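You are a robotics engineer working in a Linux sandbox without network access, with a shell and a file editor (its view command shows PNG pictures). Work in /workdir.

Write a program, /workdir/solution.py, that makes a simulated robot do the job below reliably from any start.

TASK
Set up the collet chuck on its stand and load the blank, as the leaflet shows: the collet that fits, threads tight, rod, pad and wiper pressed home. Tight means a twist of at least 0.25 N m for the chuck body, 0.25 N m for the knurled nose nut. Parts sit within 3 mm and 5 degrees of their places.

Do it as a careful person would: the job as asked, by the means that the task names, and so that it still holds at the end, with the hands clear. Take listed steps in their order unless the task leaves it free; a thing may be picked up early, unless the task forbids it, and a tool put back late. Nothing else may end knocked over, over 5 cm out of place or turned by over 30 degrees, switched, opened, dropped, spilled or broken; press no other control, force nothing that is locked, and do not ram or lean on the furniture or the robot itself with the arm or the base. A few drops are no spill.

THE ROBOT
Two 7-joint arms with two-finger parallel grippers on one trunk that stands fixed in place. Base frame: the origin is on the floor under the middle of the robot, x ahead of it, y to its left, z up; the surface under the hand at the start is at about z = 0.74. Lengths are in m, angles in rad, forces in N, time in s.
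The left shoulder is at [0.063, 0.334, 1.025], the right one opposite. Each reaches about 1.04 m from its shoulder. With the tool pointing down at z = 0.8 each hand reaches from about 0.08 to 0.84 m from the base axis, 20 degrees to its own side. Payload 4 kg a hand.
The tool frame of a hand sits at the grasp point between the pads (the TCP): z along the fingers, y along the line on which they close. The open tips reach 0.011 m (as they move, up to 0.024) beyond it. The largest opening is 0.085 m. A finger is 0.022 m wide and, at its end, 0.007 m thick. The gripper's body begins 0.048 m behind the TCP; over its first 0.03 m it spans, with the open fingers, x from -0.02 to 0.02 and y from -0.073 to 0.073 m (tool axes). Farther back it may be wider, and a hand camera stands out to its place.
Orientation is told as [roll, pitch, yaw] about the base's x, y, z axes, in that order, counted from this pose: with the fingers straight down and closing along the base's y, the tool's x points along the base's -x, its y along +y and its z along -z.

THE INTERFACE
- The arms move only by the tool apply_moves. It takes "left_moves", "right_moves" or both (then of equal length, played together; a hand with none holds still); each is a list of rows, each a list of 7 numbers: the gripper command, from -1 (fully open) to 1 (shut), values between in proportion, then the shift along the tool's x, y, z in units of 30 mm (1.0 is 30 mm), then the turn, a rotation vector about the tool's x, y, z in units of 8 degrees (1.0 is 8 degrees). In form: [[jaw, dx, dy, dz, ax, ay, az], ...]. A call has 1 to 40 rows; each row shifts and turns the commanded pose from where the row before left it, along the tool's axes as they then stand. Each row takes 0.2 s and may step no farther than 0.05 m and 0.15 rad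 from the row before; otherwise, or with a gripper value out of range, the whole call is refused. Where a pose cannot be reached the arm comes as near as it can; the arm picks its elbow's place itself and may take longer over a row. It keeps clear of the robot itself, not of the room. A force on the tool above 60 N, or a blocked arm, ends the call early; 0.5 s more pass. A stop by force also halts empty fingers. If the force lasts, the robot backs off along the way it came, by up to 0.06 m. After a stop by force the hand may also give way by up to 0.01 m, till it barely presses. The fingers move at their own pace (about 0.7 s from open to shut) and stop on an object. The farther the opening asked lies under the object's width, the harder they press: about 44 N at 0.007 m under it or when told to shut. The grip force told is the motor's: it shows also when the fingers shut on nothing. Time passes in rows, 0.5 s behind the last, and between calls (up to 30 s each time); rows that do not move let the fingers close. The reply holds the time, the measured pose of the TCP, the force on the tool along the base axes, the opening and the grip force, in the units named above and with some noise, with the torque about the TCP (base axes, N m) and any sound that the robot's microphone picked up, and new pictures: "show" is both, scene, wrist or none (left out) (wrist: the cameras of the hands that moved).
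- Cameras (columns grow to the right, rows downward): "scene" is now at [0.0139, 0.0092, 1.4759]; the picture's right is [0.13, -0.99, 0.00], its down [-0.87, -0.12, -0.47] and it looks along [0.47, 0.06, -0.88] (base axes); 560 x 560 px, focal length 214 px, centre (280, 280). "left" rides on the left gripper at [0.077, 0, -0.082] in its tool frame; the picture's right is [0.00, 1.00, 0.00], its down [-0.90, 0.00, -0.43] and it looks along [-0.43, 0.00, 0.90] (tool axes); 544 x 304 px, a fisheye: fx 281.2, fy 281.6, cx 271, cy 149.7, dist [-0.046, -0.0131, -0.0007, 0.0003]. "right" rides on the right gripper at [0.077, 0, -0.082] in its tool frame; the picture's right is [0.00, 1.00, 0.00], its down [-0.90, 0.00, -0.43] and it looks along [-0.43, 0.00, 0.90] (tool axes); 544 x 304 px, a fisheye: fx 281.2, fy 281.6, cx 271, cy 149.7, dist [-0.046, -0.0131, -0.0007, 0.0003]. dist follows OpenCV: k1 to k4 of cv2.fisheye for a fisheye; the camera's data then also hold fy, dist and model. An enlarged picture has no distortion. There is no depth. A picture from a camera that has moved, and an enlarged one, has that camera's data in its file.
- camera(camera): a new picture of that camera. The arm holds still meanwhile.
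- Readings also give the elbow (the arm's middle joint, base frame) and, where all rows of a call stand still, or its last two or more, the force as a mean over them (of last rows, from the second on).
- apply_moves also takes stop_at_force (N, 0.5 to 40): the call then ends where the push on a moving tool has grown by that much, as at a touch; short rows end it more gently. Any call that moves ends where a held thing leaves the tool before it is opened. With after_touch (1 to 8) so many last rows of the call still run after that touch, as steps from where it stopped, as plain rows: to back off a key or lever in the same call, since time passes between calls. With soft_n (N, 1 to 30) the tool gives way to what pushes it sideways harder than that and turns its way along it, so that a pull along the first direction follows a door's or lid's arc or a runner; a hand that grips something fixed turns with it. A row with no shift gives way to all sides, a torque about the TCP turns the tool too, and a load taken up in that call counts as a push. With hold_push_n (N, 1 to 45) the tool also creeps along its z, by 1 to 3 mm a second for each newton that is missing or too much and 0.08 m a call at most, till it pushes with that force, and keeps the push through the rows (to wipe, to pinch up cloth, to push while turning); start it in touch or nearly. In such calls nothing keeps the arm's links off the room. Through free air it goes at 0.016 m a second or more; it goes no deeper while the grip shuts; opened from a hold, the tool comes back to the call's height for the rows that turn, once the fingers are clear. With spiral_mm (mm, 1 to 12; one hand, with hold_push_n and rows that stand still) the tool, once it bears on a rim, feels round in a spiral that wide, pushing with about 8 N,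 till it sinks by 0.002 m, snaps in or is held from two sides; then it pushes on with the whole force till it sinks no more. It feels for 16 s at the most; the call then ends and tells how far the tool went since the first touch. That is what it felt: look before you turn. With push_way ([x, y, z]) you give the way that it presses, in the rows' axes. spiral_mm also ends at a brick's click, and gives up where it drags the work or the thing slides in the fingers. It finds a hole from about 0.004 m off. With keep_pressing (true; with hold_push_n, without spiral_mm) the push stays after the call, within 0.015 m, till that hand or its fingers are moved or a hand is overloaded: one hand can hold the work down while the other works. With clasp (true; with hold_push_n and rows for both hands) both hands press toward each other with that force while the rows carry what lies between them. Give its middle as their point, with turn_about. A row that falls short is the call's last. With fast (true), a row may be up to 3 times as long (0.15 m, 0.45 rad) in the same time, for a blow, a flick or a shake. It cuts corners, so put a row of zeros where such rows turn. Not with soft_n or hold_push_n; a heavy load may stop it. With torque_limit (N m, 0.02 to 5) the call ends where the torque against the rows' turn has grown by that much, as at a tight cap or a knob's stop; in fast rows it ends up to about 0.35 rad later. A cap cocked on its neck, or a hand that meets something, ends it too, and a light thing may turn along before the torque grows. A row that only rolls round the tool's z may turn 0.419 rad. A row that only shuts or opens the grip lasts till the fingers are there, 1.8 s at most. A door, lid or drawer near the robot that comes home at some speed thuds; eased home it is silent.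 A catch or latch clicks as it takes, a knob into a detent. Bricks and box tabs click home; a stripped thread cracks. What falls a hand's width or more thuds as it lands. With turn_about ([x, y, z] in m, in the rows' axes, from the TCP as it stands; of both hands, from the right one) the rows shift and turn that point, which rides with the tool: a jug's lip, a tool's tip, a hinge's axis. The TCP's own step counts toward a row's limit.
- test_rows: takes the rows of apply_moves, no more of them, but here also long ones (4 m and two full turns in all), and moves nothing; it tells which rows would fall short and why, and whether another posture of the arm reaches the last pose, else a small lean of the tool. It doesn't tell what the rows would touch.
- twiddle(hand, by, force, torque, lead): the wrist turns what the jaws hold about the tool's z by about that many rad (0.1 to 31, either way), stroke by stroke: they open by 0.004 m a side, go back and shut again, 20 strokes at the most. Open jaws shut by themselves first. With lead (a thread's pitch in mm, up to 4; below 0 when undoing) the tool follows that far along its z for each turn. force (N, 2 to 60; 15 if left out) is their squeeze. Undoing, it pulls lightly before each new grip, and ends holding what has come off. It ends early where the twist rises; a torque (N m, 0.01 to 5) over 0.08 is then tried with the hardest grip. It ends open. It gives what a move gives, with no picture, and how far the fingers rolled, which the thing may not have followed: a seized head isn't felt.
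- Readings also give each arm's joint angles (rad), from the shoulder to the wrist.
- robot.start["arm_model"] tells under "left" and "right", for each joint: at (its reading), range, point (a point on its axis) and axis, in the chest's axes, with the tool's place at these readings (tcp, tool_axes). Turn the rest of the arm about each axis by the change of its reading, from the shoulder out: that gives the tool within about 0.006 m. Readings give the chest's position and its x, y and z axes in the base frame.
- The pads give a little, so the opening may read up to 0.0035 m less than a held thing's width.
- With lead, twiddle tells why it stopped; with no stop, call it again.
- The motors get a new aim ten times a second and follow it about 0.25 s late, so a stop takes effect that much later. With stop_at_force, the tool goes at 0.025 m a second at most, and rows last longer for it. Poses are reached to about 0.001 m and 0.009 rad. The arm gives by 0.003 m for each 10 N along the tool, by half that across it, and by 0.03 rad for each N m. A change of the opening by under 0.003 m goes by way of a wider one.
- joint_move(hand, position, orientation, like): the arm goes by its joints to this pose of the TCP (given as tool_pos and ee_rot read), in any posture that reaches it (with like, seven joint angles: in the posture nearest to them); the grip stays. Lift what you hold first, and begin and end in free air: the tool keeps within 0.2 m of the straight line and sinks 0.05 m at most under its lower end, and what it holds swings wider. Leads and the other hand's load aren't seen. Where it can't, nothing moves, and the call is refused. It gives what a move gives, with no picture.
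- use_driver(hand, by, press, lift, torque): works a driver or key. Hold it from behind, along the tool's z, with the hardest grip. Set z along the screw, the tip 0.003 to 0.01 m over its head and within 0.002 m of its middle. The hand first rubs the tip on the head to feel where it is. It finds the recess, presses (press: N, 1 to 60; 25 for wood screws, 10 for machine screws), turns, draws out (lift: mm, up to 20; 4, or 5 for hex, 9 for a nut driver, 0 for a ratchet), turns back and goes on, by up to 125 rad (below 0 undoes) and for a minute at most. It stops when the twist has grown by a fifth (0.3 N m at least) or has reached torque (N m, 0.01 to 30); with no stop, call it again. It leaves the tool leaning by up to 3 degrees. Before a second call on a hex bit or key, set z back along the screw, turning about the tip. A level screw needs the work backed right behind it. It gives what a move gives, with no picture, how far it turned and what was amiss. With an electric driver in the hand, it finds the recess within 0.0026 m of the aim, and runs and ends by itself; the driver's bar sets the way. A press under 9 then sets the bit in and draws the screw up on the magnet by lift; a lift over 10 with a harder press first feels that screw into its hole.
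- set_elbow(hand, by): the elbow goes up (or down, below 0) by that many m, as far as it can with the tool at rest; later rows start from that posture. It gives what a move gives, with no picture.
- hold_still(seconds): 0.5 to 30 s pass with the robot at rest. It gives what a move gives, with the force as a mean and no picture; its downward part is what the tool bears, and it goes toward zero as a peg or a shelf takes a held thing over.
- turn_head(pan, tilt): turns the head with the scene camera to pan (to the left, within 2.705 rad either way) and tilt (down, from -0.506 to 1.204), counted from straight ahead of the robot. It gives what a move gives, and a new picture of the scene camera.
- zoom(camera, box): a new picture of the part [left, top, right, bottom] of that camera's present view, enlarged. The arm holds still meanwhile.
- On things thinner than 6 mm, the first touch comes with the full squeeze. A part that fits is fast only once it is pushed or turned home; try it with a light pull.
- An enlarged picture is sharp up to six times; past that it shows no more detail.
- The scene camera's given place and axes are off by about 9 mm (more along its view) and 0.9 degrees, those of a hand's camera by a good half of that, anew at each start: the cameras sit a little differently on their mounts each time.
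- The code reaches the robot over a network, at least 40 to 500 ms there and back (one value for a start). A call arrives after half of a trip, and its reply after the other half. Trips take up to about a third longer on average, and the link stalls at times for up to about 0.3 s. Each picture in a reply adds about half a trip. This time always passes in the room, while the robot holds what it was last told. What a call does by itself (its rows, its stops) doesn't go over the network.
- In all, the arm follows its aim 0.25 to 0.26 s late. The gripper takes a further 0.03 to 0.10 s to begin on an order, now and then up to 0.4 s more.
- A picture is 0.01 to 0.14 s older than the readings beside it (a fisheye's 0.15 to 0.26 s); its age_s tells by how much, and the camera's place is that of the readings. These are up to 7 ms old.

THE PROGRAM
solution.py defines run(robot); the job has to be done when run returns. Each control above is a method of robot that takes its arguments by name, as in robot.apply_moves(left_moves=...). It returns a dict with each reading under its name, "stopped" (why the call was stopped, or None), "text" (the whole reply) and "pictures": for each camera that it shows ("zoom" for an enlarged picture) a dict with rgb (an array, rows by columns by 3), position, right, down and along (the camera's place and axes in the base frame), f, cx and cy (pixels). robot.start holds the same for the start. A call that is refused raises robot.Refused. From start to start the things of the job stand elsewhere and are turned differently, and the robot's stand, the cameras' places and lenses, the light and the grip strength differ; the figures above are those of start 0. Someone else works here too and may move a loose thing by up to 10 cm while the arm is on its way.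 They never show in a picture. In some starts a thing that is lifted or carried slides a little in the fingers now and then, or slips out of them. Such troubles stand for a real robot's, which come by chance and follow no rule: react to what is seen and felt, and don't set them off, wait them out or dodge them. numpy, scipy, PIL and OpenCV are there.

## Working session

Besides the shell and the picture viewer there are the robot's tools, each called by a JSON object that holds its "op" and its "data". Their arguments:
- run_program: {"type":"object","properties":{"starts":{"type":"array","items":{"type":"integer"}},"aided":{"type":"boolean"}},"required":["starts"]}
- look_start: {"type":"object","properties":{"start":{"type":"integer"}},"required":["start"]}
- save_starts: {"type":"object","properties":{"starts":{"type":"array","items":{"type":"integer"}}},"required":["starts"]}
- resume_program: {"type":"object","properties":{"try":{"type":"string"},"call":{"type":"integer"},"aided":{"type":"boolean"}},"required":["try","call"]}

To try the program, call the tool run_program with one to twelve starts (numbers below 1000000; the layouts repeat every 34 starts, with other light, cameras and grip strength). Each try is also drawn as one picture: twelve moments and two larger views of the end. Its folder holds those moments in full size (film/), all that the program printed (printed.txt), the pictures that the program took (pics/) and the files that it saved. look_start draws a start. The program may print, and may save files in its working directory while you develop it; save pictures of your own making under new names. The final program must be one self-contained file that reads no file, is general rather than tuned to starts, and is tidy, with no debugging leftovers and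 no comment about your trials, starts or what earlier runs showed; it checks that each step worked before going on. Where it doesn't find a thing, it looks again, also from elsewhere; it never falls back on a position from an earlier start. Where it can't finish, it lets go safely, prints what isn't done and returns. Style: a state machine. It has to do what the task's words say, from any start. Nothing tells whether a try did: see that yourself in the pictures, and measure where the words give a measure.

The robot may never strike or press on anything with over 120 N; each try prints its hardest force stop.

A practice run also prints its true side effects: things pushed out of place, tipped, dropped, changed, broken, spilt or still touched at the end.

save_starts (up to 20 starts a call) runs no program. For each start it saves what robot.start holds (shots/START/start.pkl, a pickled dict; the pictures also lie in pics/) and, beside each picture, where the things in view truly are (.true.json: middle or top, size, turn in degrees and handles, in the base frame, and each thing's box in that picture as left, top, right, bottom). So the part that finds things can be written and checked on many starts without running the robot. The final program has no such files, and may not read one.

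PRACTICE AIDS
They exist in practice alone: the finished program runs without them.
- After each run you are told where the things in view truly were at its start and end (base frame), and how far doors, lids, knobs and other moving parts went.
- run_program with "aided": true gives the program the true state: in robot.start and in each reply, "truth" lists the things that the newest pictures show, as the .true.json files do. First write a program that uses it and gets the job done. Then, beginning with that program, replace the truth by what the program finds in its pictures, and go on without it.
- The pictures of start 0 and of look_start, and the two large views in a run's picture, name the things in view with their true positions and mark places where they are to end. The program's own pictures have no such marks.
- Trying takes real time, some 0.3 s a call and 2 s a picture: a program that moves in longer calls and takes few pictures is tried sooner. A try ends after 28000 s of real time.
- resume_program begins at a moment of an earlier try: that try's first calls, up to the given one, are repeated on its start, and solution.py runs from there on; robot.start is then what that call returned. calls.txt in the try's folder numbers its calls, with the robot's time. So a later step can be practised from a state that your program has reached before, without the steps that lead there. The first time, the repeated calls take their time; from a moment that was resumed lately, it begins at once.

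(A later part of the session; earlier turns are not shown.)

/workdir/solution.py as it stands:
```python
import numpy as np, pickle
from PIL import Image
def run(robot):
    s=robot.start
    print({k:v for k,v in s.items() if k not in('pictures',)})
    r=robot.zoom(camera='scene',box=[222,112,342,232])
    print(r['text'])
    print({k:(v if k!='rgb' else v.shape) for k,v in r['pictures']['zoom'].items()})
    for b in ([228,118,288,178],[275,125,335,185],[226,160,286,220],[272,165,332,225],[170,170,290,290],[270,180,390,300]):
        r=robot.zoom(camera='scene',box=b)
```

View /workdir/pics/m1.png

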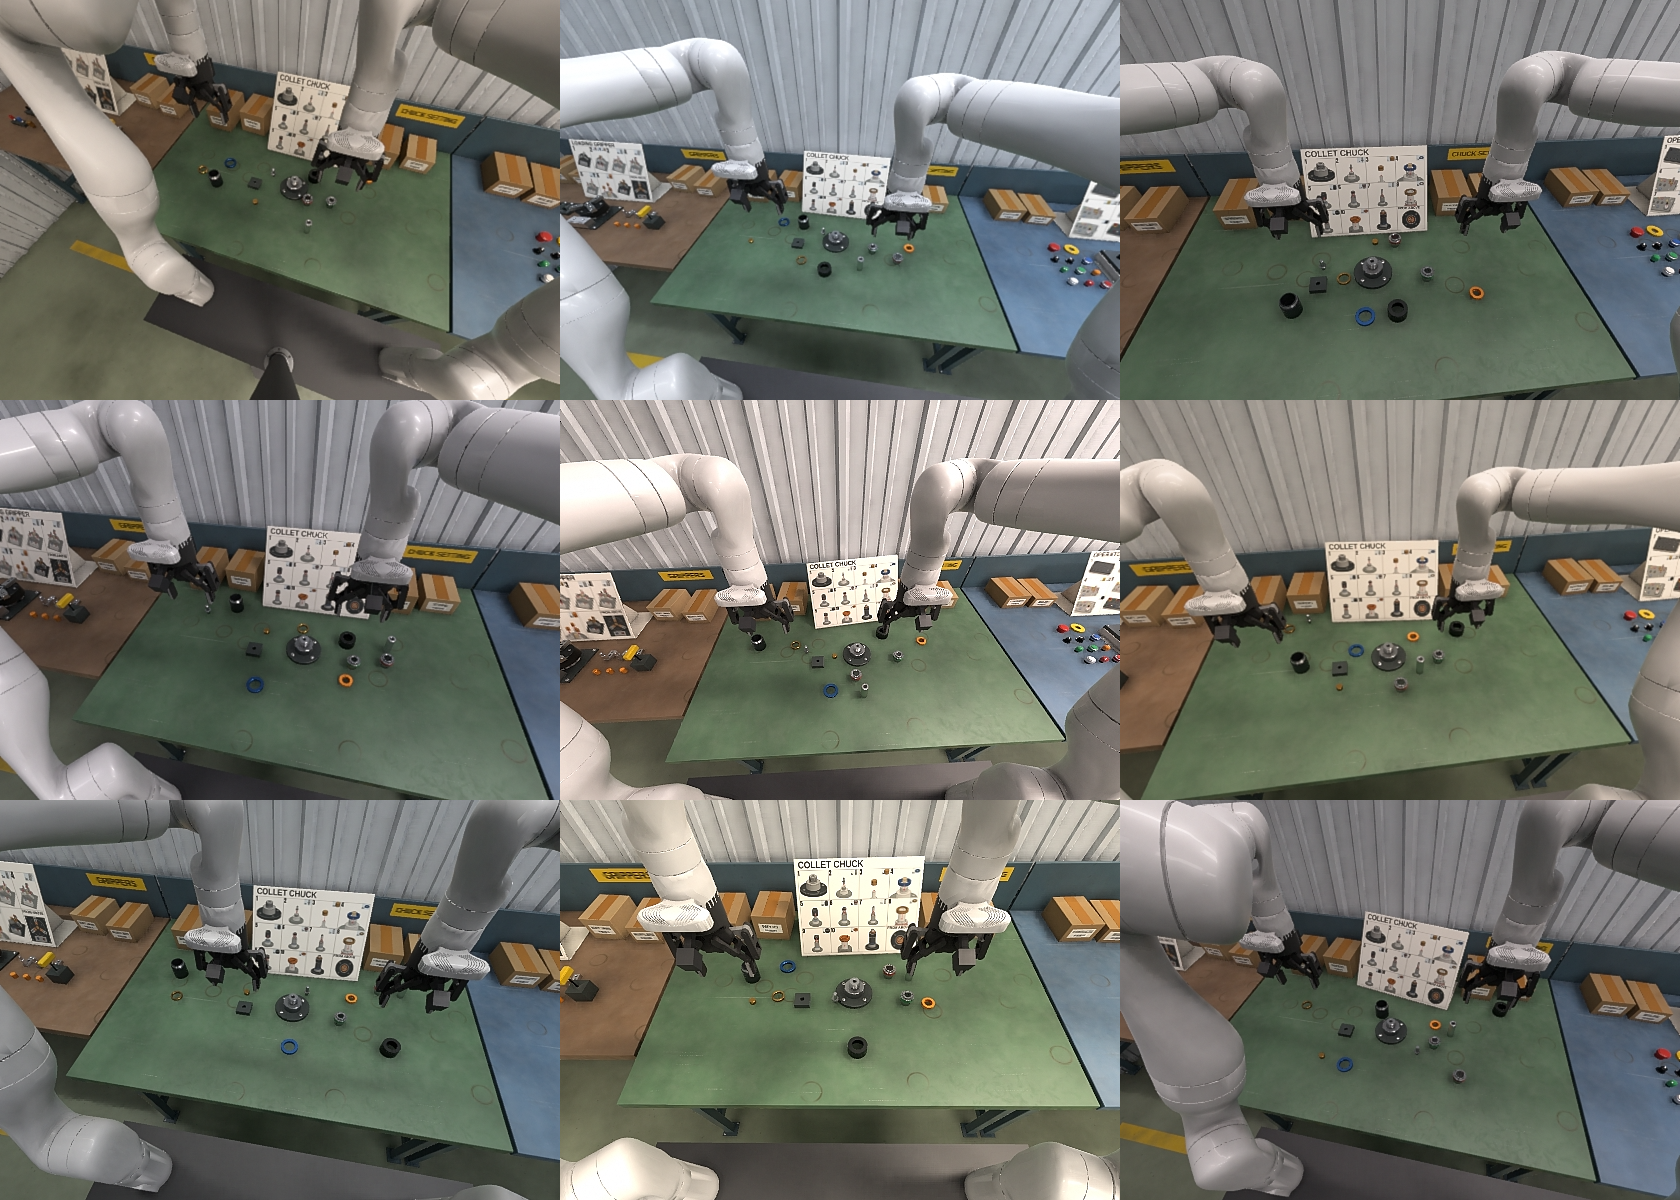

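View /workdir/pics/m2.png

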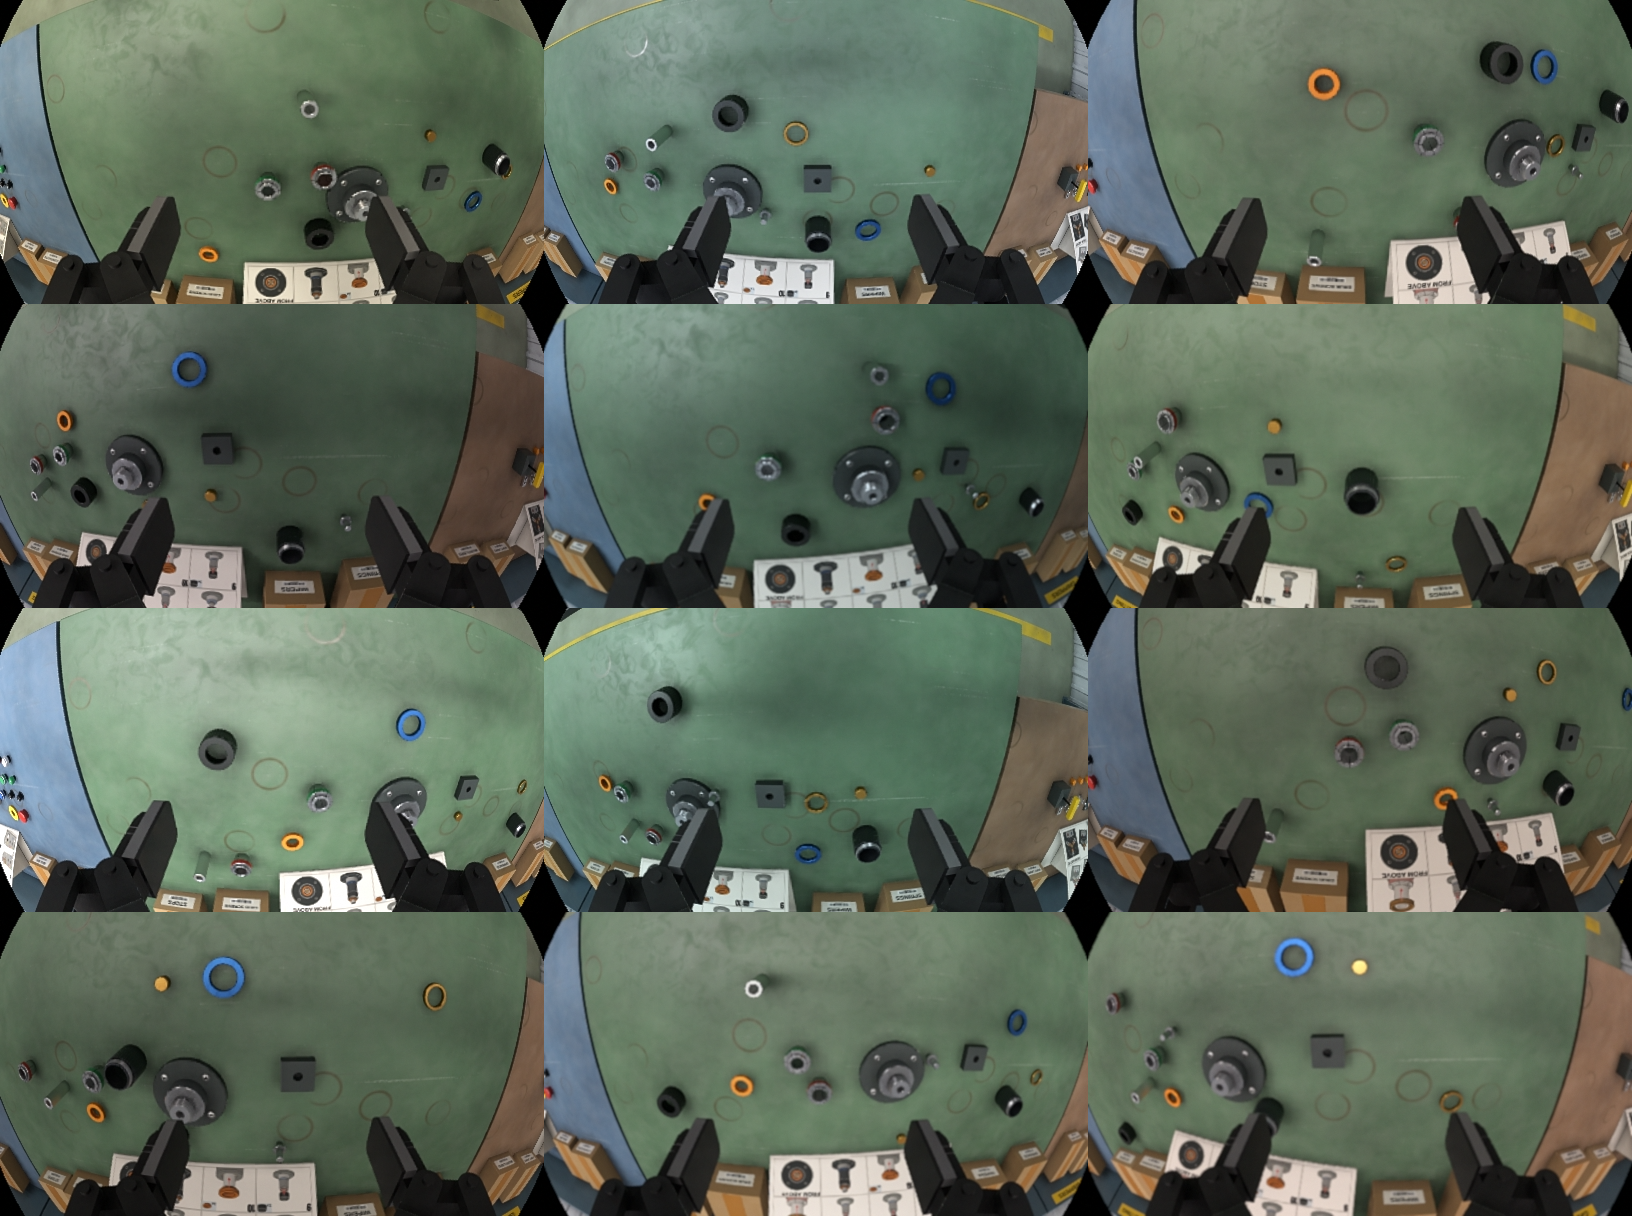

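```bash
cd /workdir; grep -o '{"name": "chuck leaflet[^}]*}' shots/3/pics/*.true.json; mkdir -p dev; cat > dev/lib0.py <<'E'
import numpy as np, pickle, time
from scipy.spatial.transform import Rotation as Rot
R0=np.diag([-1.,1.,-1.])
def down(yaw=0.,pitch=0.,roll=0.):
    return Rot.from_euler('xyz',[roll,pitch,yaw]).as_matrix()@R0
LOG=[]
class Bot:
    def __init__(s,robot):
        s.r=robot; s.last=robot.start; s.jaw={'left':-1.,'right':-1.}; s.truth={}; s.n=0
        s.note(robot.start); s.n=0
    def note(s,r):
        s.n+=1
        if 'left_tool_pos' in r: s.last=r
        for t in r.get('truth') or []: s.truth[t['name']]=t
        return r
    def pose(s,h):
        return np.array(s.last[h+'_tool_pos']), Rot.from_euler('xyz',s.last[h+'_ee_rot']).as_matrix()@R0
    def rep(s,h,tag=''):
        r=s.last
        extra=[l for l in r['text'].split('\n') if not l.startswith(('left_','right_','chest','head','time'))]
        print(f"#{s.n} {tag} t={r['time']} p={r[h+'_tool_pos']} r={r[h+'_ee_rot']} F={r[h+'_contact_force']} M={r[h+'_moment']} w={r[h+'_width']} g={r[h+'_finger_force']} stop={r['stopped']}",*extra)
    def rows(s,h,rows,**kw):
        return s.note(s.r.apply_moves(**{h+'_moves':[[float(x) for x in r] for r in rows]},**kw))
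    def go(s,h,p,R=None,jaw=None,step=.04,still=0,**kw):
        p0,Ra=s.pose(h); p=np.array(p,float)
        if R is None: R=Ra
        if jaw is not None: s.jaw[h]=jaw
        rv=Rot.from_matrix(Ra.T@R).as_rotvec()
        n=max(1,int(np.ceil(max(np.linalg.norm(p-p0)/step,np.linalg.norm(rv)/.14))))
        rows=[];Rc=Ra
        for i in range(n):
            rows.append([s.jaw[h],*(Rc.T@(p-p0)/n/.03),*(rv/n/np.radians(8))])
            Rc=Rc@Rot.from_rotvec(rv/n).as_matrix()
        rows+=[[s.jaw[h],0,0,0,0,0,0]]*still
        for i in range(0,len(rows),40):
            r=s.rows(h,rows[i:i+40],**kw)
            if r['stopped']: break
        return r
    def grip(s,h,jaw):
        s.jaw[h]=jaw
        return s.rows(h,[[jaw,0,0,0,0,0,0]])
    def cam(s,h):
        p,R=s.pose(h)
        a=np.radians(25.46)
        return p+R@[.077,0,-.082], R@np.array([[0,1,0],[-np.cos(a),0,-np.sin(a)],[-np.sin(a),0,np.cos(a)]]).T
    def pix(s,h,X):
        c,C=s.cam(h); v=C.T@(np.array(X)-c); rr=np.hypot(v[0],v[1])+1e-12; th=np.arctan2(rr,v[2])
        td=th*(1-.046*th**2-.0131*th**4-.0007*th**6+.0003*th**8)
        return np.array([271+281.2*td*v[0]/rr,149.7+281.6*td*v[1]/rr]),np.linalg.norm(v)
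    def zoom(s,h,X,rad,tag=''):
        (u,v),d=s.pix(h,X); k=min(150,max(25,281*rad/d))
        u=np.clip(u,k,544-k);v=np.clip(v,k,304-k)
        r=s.note(s.r.zoom(camera=h,box=[int(u-k),int(v-k),int(u+k),int(v+k)]))
        z=r['pictures']['zoom']; LOG.append(dict(tag=tag,hand=h,pic=z,pose=s.pose(h),truth=dict(s.truth),text=r['text'],keys=list(r),box=[int(u-k),int(v-k),int(u+k),int(v+k)],w=s.last[h+'_width'],n=s.n))
        return z
def jaw_for(w): return 1-2*w/.085
def dump(): pickle.dump(LOG,open('log.pkl','wb'))
E
cat > dev/e1.py <<'E'
def run(robot):
    b=Bot(robot)
    S=np.array([.60,.15,.81])
    def view(h,X,yaw,hgt,rad,tag,pitch=0,back=0.):
        R=down(yaw,pitch)
        p=np.array(X)-R@[back,0,hgt]
        b.go(h,p,R,still=2,show='wrist'); b.rep(h,tag+str(np.round(p,4)))
        print('   ',b.last[h+'_joint angles'])
        b.zoom(h,X,rad,tag)
    try:
        for yaw in (0,-1.5,-.7,.7,1.5): view('left',S,yaw,.05,.045,'stand')
        view('left',S,0,.15,.08,'stand',back=-.03)
        view('left',S,0,.08,.05,'stand',pitch=-.6)
        b.go('left',[.55,.2,.95],down())
        for n in ('blue spacer ring','brass stop pad','stop rod holder','bronze thrust ring','chuck body','stop rod'):
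            X=np.array(b.truth[n]['centre'])
            b.go('left',[*X[:2],.9],down())
            view('left',X,0,.07,.045,n)
            view('left',X,0,.10,.045,n,pitch=-.5)
            b.go('left',[*X[:2],.9],down())
        b.go('left',[.45,.5,1.0],down())
        for yaw in (0,1.5,.7,-.7,-1.5): view('right',S,yaw,.05,.045,'stand')
        view('right',S,0,.15,.08,'stand',back=-.03)
        for n in ('orange wiper ring','green band collet','red band collet','slim sleeve blank','knurled nose nut'):
            X=np.array(b.truth[n]['centre'])
            b.go('right',[*X[:2],.9],down())
            view('right',X,0,.09,.045,n)
            view('right',X,0,.12,.045,n,pitch=-.5)
            b.go('right',[*X[:2],.9],down())
    finally: dump()
E
cat dev/lib0.py dev/e1.py > solution.py
```

```text
shots/3/pics/000_left.true.json:{"name": "chuck leaflet", "centre": [0.866, 0.012, 0.873], "size": [0.42, 0.193, 0.265], "yaw": -90.0, "tilt": 0, "foot_top_z": [0.74, 1.005], "box": [64, 213, 309, 393]}
shots/3/pics/000_right.true.json:{"name": "chuck leaflet", "centre": [0.866, 0.012, 0.873], "size": [0.42, 0.193, 0.265], "yaw": -90.0, "tilt": 0, "foot_top_z": [0.74, 1.005], "box": [290, 213, 507, 393]}
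shots/3/pics/000_scene.true.json:{"name": "chuck leaflet", "centre": [0.866, 0.012, 0.873], "size": [0.42, 0.193, 0.265], "yaw": -90.0, "tilt": 0, "foot_top_z": [0.74, 1.005], "box": [180, 185, 307, 278]}
```

{"op": "run_program", "data": {"starts": [0], "aided": true}}

```text
start 0: the program ran to its end; ended at 131 s after 94 calls; force stops 0; side effects: none; picture: runs/003_start0/film.png
truly, at the start (base frame, m): blue spacer ring middle [0.415, 0.287, 0.745], turned 26.0 degrees; red band collet middle [0.438, -0.107, 0.761], turned -9.0 degrees; slim sleeve blank middle [0.626, -0.066, 0.775], turned 87.0 degrees; bronze thrust ring middle [0.66, 0.54, 0.744], turned 19.0 degrees; stop rod middle [0.515, 0.045, 0.762], turned 79.0 degrees; brass stop pad middle [0.433, 0.379, 0.747], turned -19.0 degrees; chuck body middle [0.677, 0.216, 0.771], turned -109.0 degrees; knurled nose nut middle [0.786, -0.257, 0.758], turned 173.0 degrees; orange wiper ring middle [0.655, -0.004, 0.747], turned 6.0 degrees; stop rod holder middle [0.56, 0.33, 0.749], turned -90.0 degrees; green band collet middle [0.56, -0.01, 0.761], turned -90.0 degrees
truly, at the end (base frame, m): blue spacer ring middle [0.415, 0.287, 0.745], turned 26.0 degrees; red band collet middle [0.438, -0.107, 0.761], turned -9.0 degrees; slim sleeve blank middle [0.626, -0.066, 0.775], turned 87.0 degrees; bronze thrust ring middle [0.66, 0.54, 0.744], turned 19.0 degrees; stop rod middle [0.515, 0.045, 0.762], turned 79.0 degrees; chuck body middle [0.677, 0.216, 0.771], turned -109.0 degrees; knurled nose nut middle [0.786, -0.257, 0.758], turned 173.0 degrees; orange wiper ring middle [0.655, -0.004, 0.747], turned 6.0 degrees; stores carton middle [0.936, -0.162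, 0.787], turned -92.0 degrees; stores carton middle [0.95, -0.324, 0.775], turned -91.0 degrees; stop rod holder middle [0.56, 0.33, 0.749], turned -90.0 degrees; green band collet middle [0.56, -0.01, 0.761], turned -90.0 degrees; chuck leaflet middle [0.882, 0.147, 0.873], turned -100.0 degrees
9, 1.578, 1.95, 1.705, 1.548]
#72 green band collet[ 0.56  -0.01   0.851] t=100.3 p=[0.5595, -0.0092, 0.8528] r=[0.003, 0.007, -0.002] F=[0.4, -0.1, -0.2] M=[-0.03, -0.01, -0.02] w=0.0854 g=0.0 stop=None right joints allow a turn about the tool's z of: [6.109, -1.047]
    [0.084, 1.365, -1.62, 1.169, 1.391, 1.693, 1.871]
#74 green band collet[ 0.5025 -0.01    0.8663] t=102.5 p=[0.5032, -0.0102, 0.8659] r=[0.001, -0.502, 0.0] F=[0.0, -0.2, 0.1] M=[-0.04, 0.01, 0.02] w=0.0854 g=0.1 stop=None right joints allow a turn about the tool's z of: [4.363, -1.745]
    [0.087, 1.222, -1.515, 1.829, 1.721, 1.595, 1.229]
#78 red band collet[ 0.438 -0.107  0.851] t=107.3 p=[0.4378, -0.1075, 0.8511] r=[0.0, -0.002, 0.0] F=[0.3, 0.0, 0.1] M=[0.03, 0.0, -0.02] w=0.0854 g=0.1 stop=None right joints allow a turn about the tool's z of: [6.283, -1.571]
    [-0.194, 1.314, -1.688, 1.794, 1.297, 1.625, 1.52]
#80 red band collet[ 0.3805 -0.107   0.8663] t=109.5 p=[0.3803, -0.1075, 0.8655] r=[0.002, -0.501, 0.002] F=[0.4, -0.3, -0.4] M=[0.02, -0.03, 0.0] w=0.0854 g=0.0 stop=None right joints allow a turn about the tool's z of: [3.84, -2.094]
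    [0.014, 1.068, -1.576, 2.316, 1.562, 1.576, 0.815]
#84 slim sleeve blank[ 0.626 -0.066  0.865] t=114.3 p=[0.6249, -0.0662, 0.8642] r=[-0.002, -0.005, -0.005] F=[0.0, -0.3, 0.7] M=[-0.02, -0.01, 0.02] w=0.0854 g=0.0 stop=None right joints allow a turn about the tool's z of: [5.236, -0.873]
    [0.016, 1.342, -1.587, 1.016, 1.389, 1.702, 2.093]
#86 slim sleeve blank[ 0.5685 -0.066   0.8803] t=116.5 p=[0.5689, -0.068, 0.88] r=[0.004, -0.499, -0.003] F=[1.5, 0.1, -0.4] M=[-0.04, 0.02, 0.02] w=0.0854 g=0.0 stop=None right joints allow a turn about the tool's z of: [4.538, -1.571]
    [-0.101, 1.222, -1.548, 1.778, 1.731, 1.531, 1.449]
#90 knurled nose nut[ 0.786 -0.257  0.848] t=125.8 p=[0.7803, -0.253, 0.8574] r=[0.0, -0.01, -0.003] F=[-0.5, -0.1, 0.1] M=[0.0, -0.04, 0.06] w=0.0854 g=0.1 stop=None right hand out of reach, approached as far as the arm can: row 2 (row 2: joint 4, 7 at its end (1 is at the shoulder); short by 0.011 m and 0.017 rad) right joints allow a turn about the tool's z of: [5.934, 0.0]
    [0.106, 1.388, -1.061, 0.021, 1.059, 1.735, 3.014]
#92 knurled nose nut[ 0.7285 -0.257   0.8633] t=128.8 p=[0.7268, -0.2573, 0.863] r=[0.0, -0.501, 0.007] F=[-0.1, 0.1, -0.4] M=[0.0, 0.04, 0.04] w=0.0854 g=0.1 stop=None right joints allow a turn about the tool's z of: [6.283, -0.873]
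    [-0.377, 0.984, -0.991, 1.51, 1.356, 0.827, 2.082]
```

```bash
cd /workdir; ls runs/003_start0; cut -c1-260 runs/003_start0/printed.txt | sed 's/F=.*stop=//' | head -56; cat > dev/show.py <<'E'
import sys,pickle
from PIL import Image, ImageDraw
L=pickle.load(open(sys.argv[1]+'/log.pkl','rb'))
idx=eval(sys.argv[2]); cols=int(sys.argv[3]); S=int(sys.argv[4])
idx=[i for i in idx if i<len(L)]
M=Image.new('RGB',(S*cols,S*((len(idx)+cols-1)//cols)))
for k,i in enumerate(idx):
    im=Image.fromarray(L[i]['pic']['rgb']); sh=im.size; q=S/max(sh); im=im.resize((int(sh[0]*q),int(sh[1]*q)),Image.LANCZOS)
    ImageDraw.Draw(im).text((2,2),f"{i} {L[i]['tag']} {sh}",fill=(255,0,255)); M.paste(im,(k%cols*S,k//cols*S))
M.save(sys.argv[5] if len(sys.argv)>5 else 'pics/m1.png'); print(len(L))
E
python3 dev/show.py runs/003_start0 "range(0,19)" 5 330;python3 dev/show.py runs/003_start0 "range(25,35)" 5 330 pics/m2.png; python3 -c "
import pickle
L=pickle.load(open('runs/003_start0/log.pkl','rb'))
for l in L[:2]: print({k:v for k,v in l['pic'].items() if k!='rgb'},l['box'],l['text'],l['keys'],l['pose'])"
```

```text
calls.txt
film
film.png
log.pkl
pics
printed.txt
solution.py
#1 stand[0.6  0.15 0.86] t=2.6 p=[0.5997, 0.1488, 0.8606] r=[0.0, 0.0, 0.0] None left joints allow a turn about the tool's z of: [6.283, -0.175]
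    [0.763, 0.913, 0.899, 1.328, -0.716, 1.232, -2.969]
#3 stand[0.6  0.15 0.86] t=6.2 p=[0.5999, 0.1512, 0.8595] r=[0.003, 0.0, -1.499] None left joints allow a turn about the tool's z of: [5.585, -1.745]
    [0.616, 0.822, 0.569, 1.328, -0.454, 1.117, -1.639]
#5 stand[0.6  0.15 0.86] t=8.8 p=[0.599, 0.1499, 0.8596] r=[-0.002, 0.0, -0.702] None left joints allow a turn about the tool's z of: [6.283, -0.873]
    [0.7, 0.866, 0.749, 1.332, -0.599, 1.173, -2.34]
#7 stand[0.6  0.15 0.86] t=12.0 p=[0.6002, 0.1494, 0.86] r=[0.005, -0.002, 0.39] None left hand out of reach, approached as far as the arm can: row 9 (row 9: joint 7 at its end (1 is at the shoulde
    [0.897, 1.424, 1.854, 1.33, -1.485, 1.876, -3.061]
#9 stand[0.6  0.15 0.86] t=13.2 p=[0.6005, 0.1499, 0.8605] r=[0.003, 0.0, 0.39] None left hand out of reach, approached as far as the arm can: row 1 (row 1: joint 7 at its end (1 is at the shoulder);
    [0.895, 1.422, 1.852, 1.33, -1.484, 1.876, -3.061]
#11 stand[0.57 0.15 0.96] t=15.2 p=[0.571, 0.1513, 0.9594] r=[0.0, -0.003, -0.002] None left joints allow a turn about the tool's z of: [6.283, -0.349]
    [0.96, 1.112, 1.693, 1.312, -1.148, 1.787, -2.712]
#13 stand[0.5548 0.15   0.876 ] t=17.5 p=[0.5532, 0.1489, 0.8753] r=[-0.002, -0.591, 0.0] None left joints allow a turn about the tool's z of: [5.585, -0.698]
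    [1.374, 1.306, 1.77, 2.112, -1.676, 1.185, -2.292]
#17 blue spacer ring[0.415 0.287 0.815] t=22.9 p=[0.4135, 0.2886, 0.8136] r=[0.0, 0.007, 0.0] None left joints allow a turn about the tool's z of: [6.283, -1.047]
    [0.993, 1.162, 1.616, 2.149, -1.194, 1.389, -2.012]
#19 blue spacer ring[0.3671 0.287  0.8328] t=24.4 p=[0.3858, 0.2857, 0.8265] r=[-0.002, -0.316, 0.0] None left hand out of reach, approached as far as the arm can: row 3 (row 3: joint 4 at its end (1 is
    [1.148, 1.086, 1.765, 2.529, -1.459, 1.236, -1.676]
#23 brass stop pad[0.433 0.379 0.817] t=29.0 p=[0.434, 0.3798, 0.8161] r=[0.0, 0.0, 0.001] None left joints allow a turn about the tool's z of: [6.283, -1.222]
    [0.726, 1.117, 1.553, 2.086, -1.176, 1.339, -1.834]
#25 brass stop pad[0.3851 0.379  0.8348] t=30.8 p=[0.3987, 0.3796, 0.8301] r=[0.002, -0.364, 0.005] None left hand out of reach, approached as far as the arm can: row 4 (row 4: joint 4 at its end (1
    [0.756, 0.909, 1.602, 2.534, -1.534, 1.127, -1.288]
#29 stop rod holder[0.56  0.33  0.819] t=35.8 p=[0.5599, 0.3314, 0.8207] r=[0.002, -0.002, 0.0] None left joints allow a turn about the tool's z of: [6.283, -0.873]
    [0.703, 1.211, 1.497, 1.658, -1.216, 1.47, -2.215]
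#31 stop rod holder[0.5121 0.33   0.8368] t=37.9 p=[0.5102, 0.3295, 0.8366] r=[-0.004, -0.501, 0.0] None left joints allow a turn about the tool's z of: [4.712, -1.571]
    [0.909, 1.1, 1.585, 2.339, -1.74, 1.208, -1.588]
#35 bronze thrust ring[0.66  0.54  0.814] t=43.3 p=[0.659, 0.5399, 0.8156] r=[-0.002, -0.004, 0.004] None left joints allow a turn about the tool's z of: [6.283, -0.698]
    [0.117, 1.283, 1.379, 1.061, -1.23, 1.548, -2.232]
#37 bronze thrust ring[0.6121 0.54   0.8318] t=45.5 p=[0.613, 0.5405, 0.83] r=[0.007, -0.498, -0.007] None left joints allow a turn about the tool's z of: [4.887, -1.571]
    [0.255, 1.119, 1.349, 1.834, -1.695, 1.246, -1.504]
#41 chuck body[0.677 0.216 0.841] t=51.2 p=[0.6775, 0.2153, 0.8421] r=[-0.004, -0.004, -0.009] None left joints allow a turn about the tool's z of: [6.283, -0.349]
    [0.654, 1.267, 1.449, 1.075, -1.251, 1.609, -2.724]
#43 chuck body[0.6291 0.216  0.8588] t=53.4 p=[0.6295, 0.2161, 0.8589] r=[-0.007, -0.499, 0.005] None left joints allow a turn about the tool's z of: [5.236, -0.698]
    [1.052, 1.18, 1.552, 1.885, -1.6, 1.11, -2.222]
#47 stop rod[0.515 0.045 0.832] t=58.5 p=[0.5151, 0.047, 0.8305] r=[-0.003, 0.004, -0.009] None left joints allow a turn about the tool's z of: [6.283, -0.175]
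    [1.203, 1.227, 1.499, 1.506, -1.225, 1.529, -2.848]
#49 stop rod[0.4671 0.045  0.8498] t=60.7 p=[0.4675, 0.0443, 0.8496] r=[-0.002, -0.501, 0.005] None left joints allow a turn about the tool's z of: [6.283, -0.349]
    [1.679, 1.29, 1.695, 2.063, -1.477, 1.086, -2.695]
#53 stand[0.6  0.15 0.86] t=68.8 p=[0.5985, 0.1493, 0.8593] r=[0.0, -0.002, 0.0] None right joints allow a turn about the tool's z of: [5.411, -0.524]
    [0.719, 1.365, -0.51, 0.047, 0.506, 1.735, 2.402]
#55 stand[0.6  0.15 0.86] t=75.3 p=[0.5974, 0.1481, 0.8598] r=[-0.002, -0.01, 0.784] None right hand out of reach, approached as far as the arm can: row 7 (row 7: joint 7 at its end (1 is at the sh
    [0.66, 1.408, -1.791, 0.208, 1.756, 1.766, 3.06]
#57 stand[0.6  0.15 0.86] t=77.8 p=[0.599, 0.15, 0.8593] r=[-0.001, -0.004, 0.688] None right joints allow a turn about the tool's z of: [6.109, 0.0]
    [0.737, 1.395, -1.866, 0.03, 1.862, 1.754, 3.063]
#59 stand[0.6  0.15 0.86] t=82.1 p=[0.5993, 0.1495, 0.8596] r=[0.002, -0.004, -0.698] None right joints allow a turn about the tool's z of: [4.712, -1.222]
    [0.744, 1.393, -2.077, 0.024, 2.077, 1.758, 1.679]
#61 stand[0.6  0.15 0.86] t=85.8 p=[0.5996, 0.1503, 0.8606] r=[0.005, 0.0, -1.503] None right joints allow a turn about the tool's z of: [0.0, 0.0]
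    [0.75, 1.393, -2.442, 0.03, 2.442, 1.768, 0.871]
#63 stand[0.57 0.15 0.96] t=88.8 p=[0.5828, 0.1489, 0.9148] r=[0.003, -0.005, -0.683] None right hand out of reach, approached as far as the arm can: row 7 (row 7: joint 3, 4, 5 at its end (1 is at th
    [0.764, 1.326, -2.686, 0.058, 2.683, 1.864, 1.669]
#66 orange wiper ring[ 0.655 -0.004  0.837] t=93.3 p=[0.6543, -0.0038, 0.8355] r=[-0.002, 0.002, -0.002] None right joints allow a turn about the tool's z of: [5.236, -0.698]
    [0.251, 1.525, -1.97, 0.693, 1.857, 1.861, 2.229]
#68 orange wiper ring[ 0.5975 -0.004   0.8523] t=95.5 p=[0.5981, -0.0043, 0.853] r=[0.0, -0.504, 0.002] None right joints allow a turn about the tool's z of: [4.712, -1.571]
    [0.066, 1.443, -1.679, 1.578, 1.95, 1.705, 1.548]
#72 green band collet[ 0.56  -0.01   0.851] t=100.3 p=[0.5595, -0.0092, 0.8528] r=[0.003, 0.007, -0.002] None right joints allow a turn about the tool's z of: [6.109, -1.047]
    [0.084, 1.365, -1.62, 1.169, 1.391, 1.693, 1.871]
35
35
{'position': array([0.5223, 0.1482, 0.9435]), 'right': array([-5.e-04,  1.e+00, -1.e-04]), 'down': array([9.028e-01, 5.000e-04, 4.300e-01]), 'along': array([ 4.300e-01,  2.000e-04, -9.028e-01]), 'f': 844.9, 'cx': 266.6, 'cy': 192.5, 'age_s': 0.223} [190, 90, 355, 255] 3.00 times; it has an f, cx and cy of its own ['stopped', 'text', '3.00 times; it has an f, cx and cy of its own', 'truth', 'pictures'] (array([0.5997, 0.1488, 0.8606]), array([[-1.,  0.,  0.],
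       [ 0.,  1.,  0.],
       [ 0.,  0., -1.]]))
{'position': array([0.5935, 0.2268, 0.9422]), 'right': array([0.9974, 0.0719, 0.0016]), 'down': array([ 0.0642, -0.9007,  0.4297]), 'along': array([ 0.0323, -0.4285, -0.903 ]), 'f': 842.3, 'cx': 273.7, 'cy': 184.2, 'age_s': 0.208} [188, 92, 353, 258] 3.00 times; it has an f, cx and cy of its own ['stopped', 'text', '3.00 times; it has an f, cx and cy of its own', 'truth', 'pictures'] (array([0.5999, 0.1512, 0.8595]), array([[-7.17346611e-02,  9.97419262e-01,  2.99226676e-03],
       [ 9.97423751e-01,  7.17343383e-02,  2.15203661e-04],
       [ 2.16840434e-19,  2.99999550e-03, -9.99995500e-01]]))
```

View /workdir/pics/m1.png

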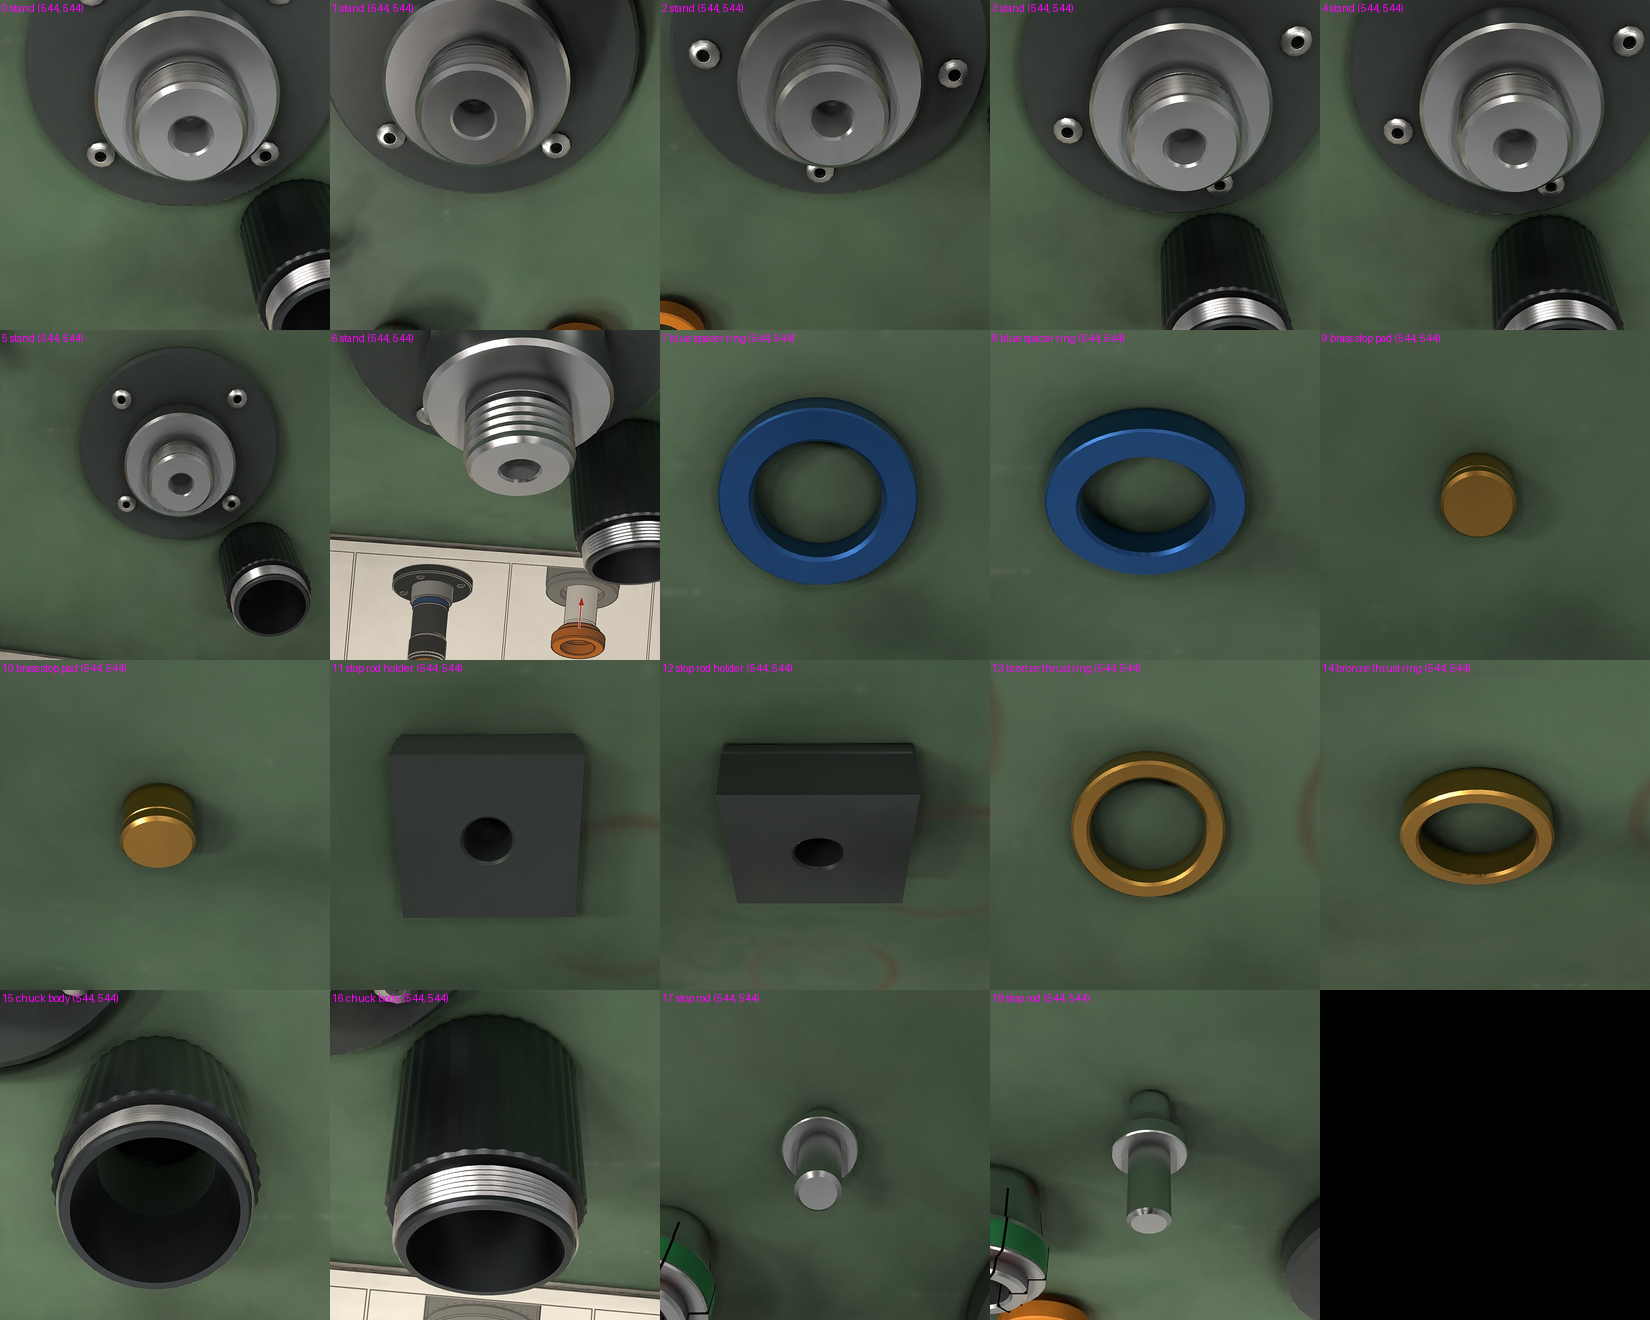

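View /workdir/pics/m2.png

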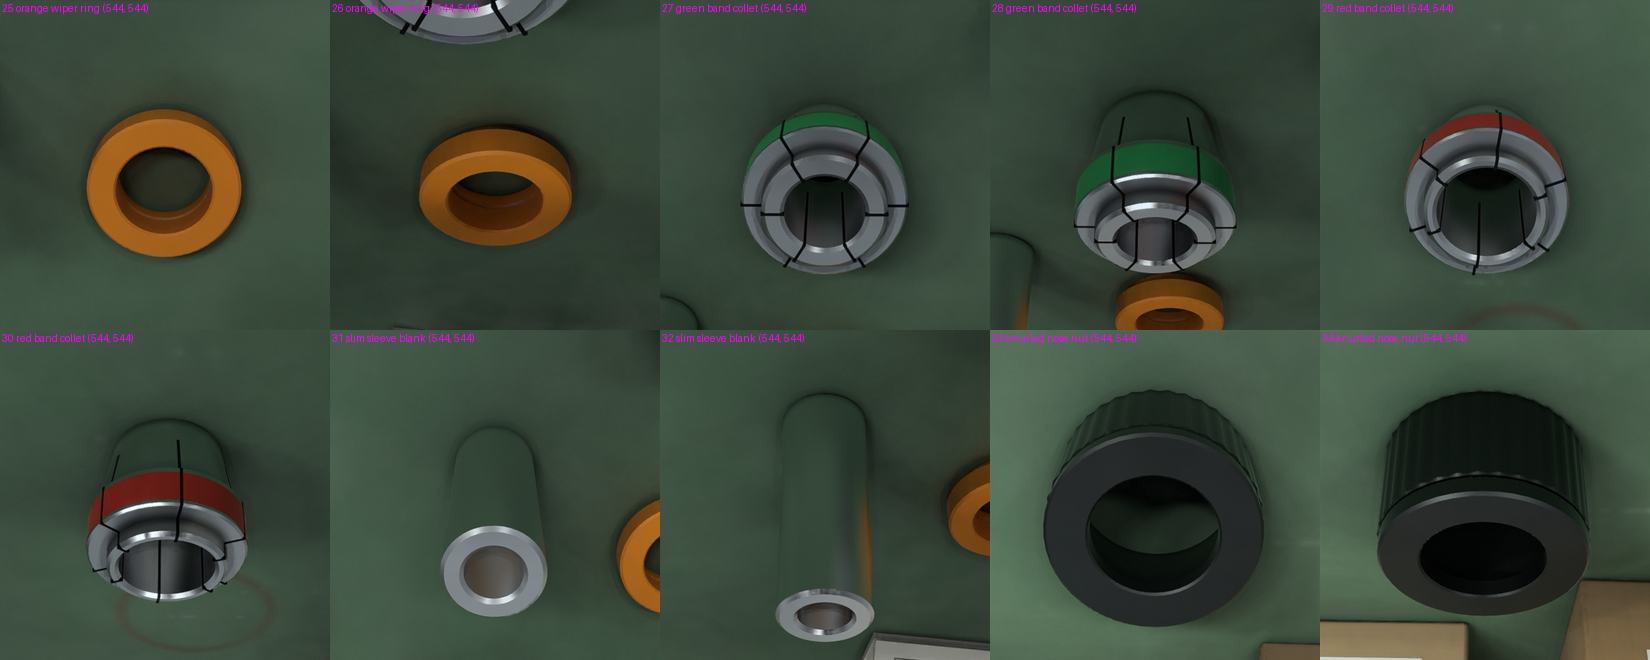

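```bash
cd /workdir; cat > dev/geo0.py <<'E'
import numpy as np, cv2, pickle
from scipy.spatial.transform import Rotation as Rot
from scipy.optimize import least_squares
from scipy.ndimage import map_coordinates
def camof(p,c):
    C=np.array([p['right'],p['down'],p['along']]).T
    u,_,vt=np.linalg.svd(C);C=u@vt
    return p['position']+C@c[:3], C@Rot.from_rotvec(c[3:6]).as_matrix()
def proj(p,c,X):
    o,C=camof(p,c); v=(X-o)@C
    return v[...,:2]/v[...,2:]*p['f']*(1+(c[6] if len(c)>6 else 0))+[p['cx'],p['cy']]
def back(p,c,uv,z):
    o,C=camof(p,c); d=C@np.array([(uv[0]-p['cx'])/p['f'],(uv[1]-p['cy'])/p['f'],1]); return o+d*(z-o[2])/d[2]
def circ(xy,r,z,n=120):
    a=np.arange(n)*2*np.pi/n
    return np.c_[xy[0]+r*np.cos(a),xy[1]+r*np.sin(a),np.full(n,z)]
E
cat > dev/c0.py <<'E'
import sys; sys.path.insert(0,'dev')
from geo0 import *
L=pickle.load(open('runs/003_start0/log.pkl','rb'))
k=544/330
# screws (sx,sy) and top hole centre
obs={0:{(1,-1):(100,156),(1,1):(265,155),0:(190,135)},1:{(-1,-1):(59,138),(1,-1):(226,147),0:(143,118)},2:{(-1,-1):(43,54),(1,1):(294,74),(1,-1):(160,173),0:(172,118)},
3:{(1,-1):(77,131),(-1,1):(307,42),(1,1):(229,185),0:(194,148)},5:{(-1,-1):(121,69),(-1,1):(237,68),(1,-1):(126,174),(1,1):(231,174),0:(180,154)},6:{0:(190,140)}}
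def res(x):
    r=[]
    for i,o in obs.items():
        for key,uv in o.items():
            X=np.array([x[6],x[7],x[8]]) if key==0 else np.array([x[6]+key[0]*x[9],x[7]+key[1]*x[9],x[10]])
            r+=list(proj(L[i]['pic'],x[:6],X)-np.array(uv)*k)
    return np.r_[r,x[:3]/.004,x[3:6]/.008]
s=least_squares(res,np.r_[np.zeros(6),.6,.15,.81,.037,.756]);print(s.x.round(4),np.abs(s.fun).max())
ims=[cv2.resize(L[i]['pic']['rgb'],None,fx=1.5,fy=1.5,interpolation=cv2.INTER_CUBIC) for i in (0,6)]
cv2.imwrite('pics/m1.png',np.hstack(ims)[...,::-1])
E
python3 dev/c0.py
```

```text
[ 2.600e-03 -6.000e-04  2.100e-03 -2.000e-03  6.000e-04  3.100e-03
  5.944e-01  1.594e-01  8.044e-01  3.400e-02  7.577e-01] 2.079915995633087
```

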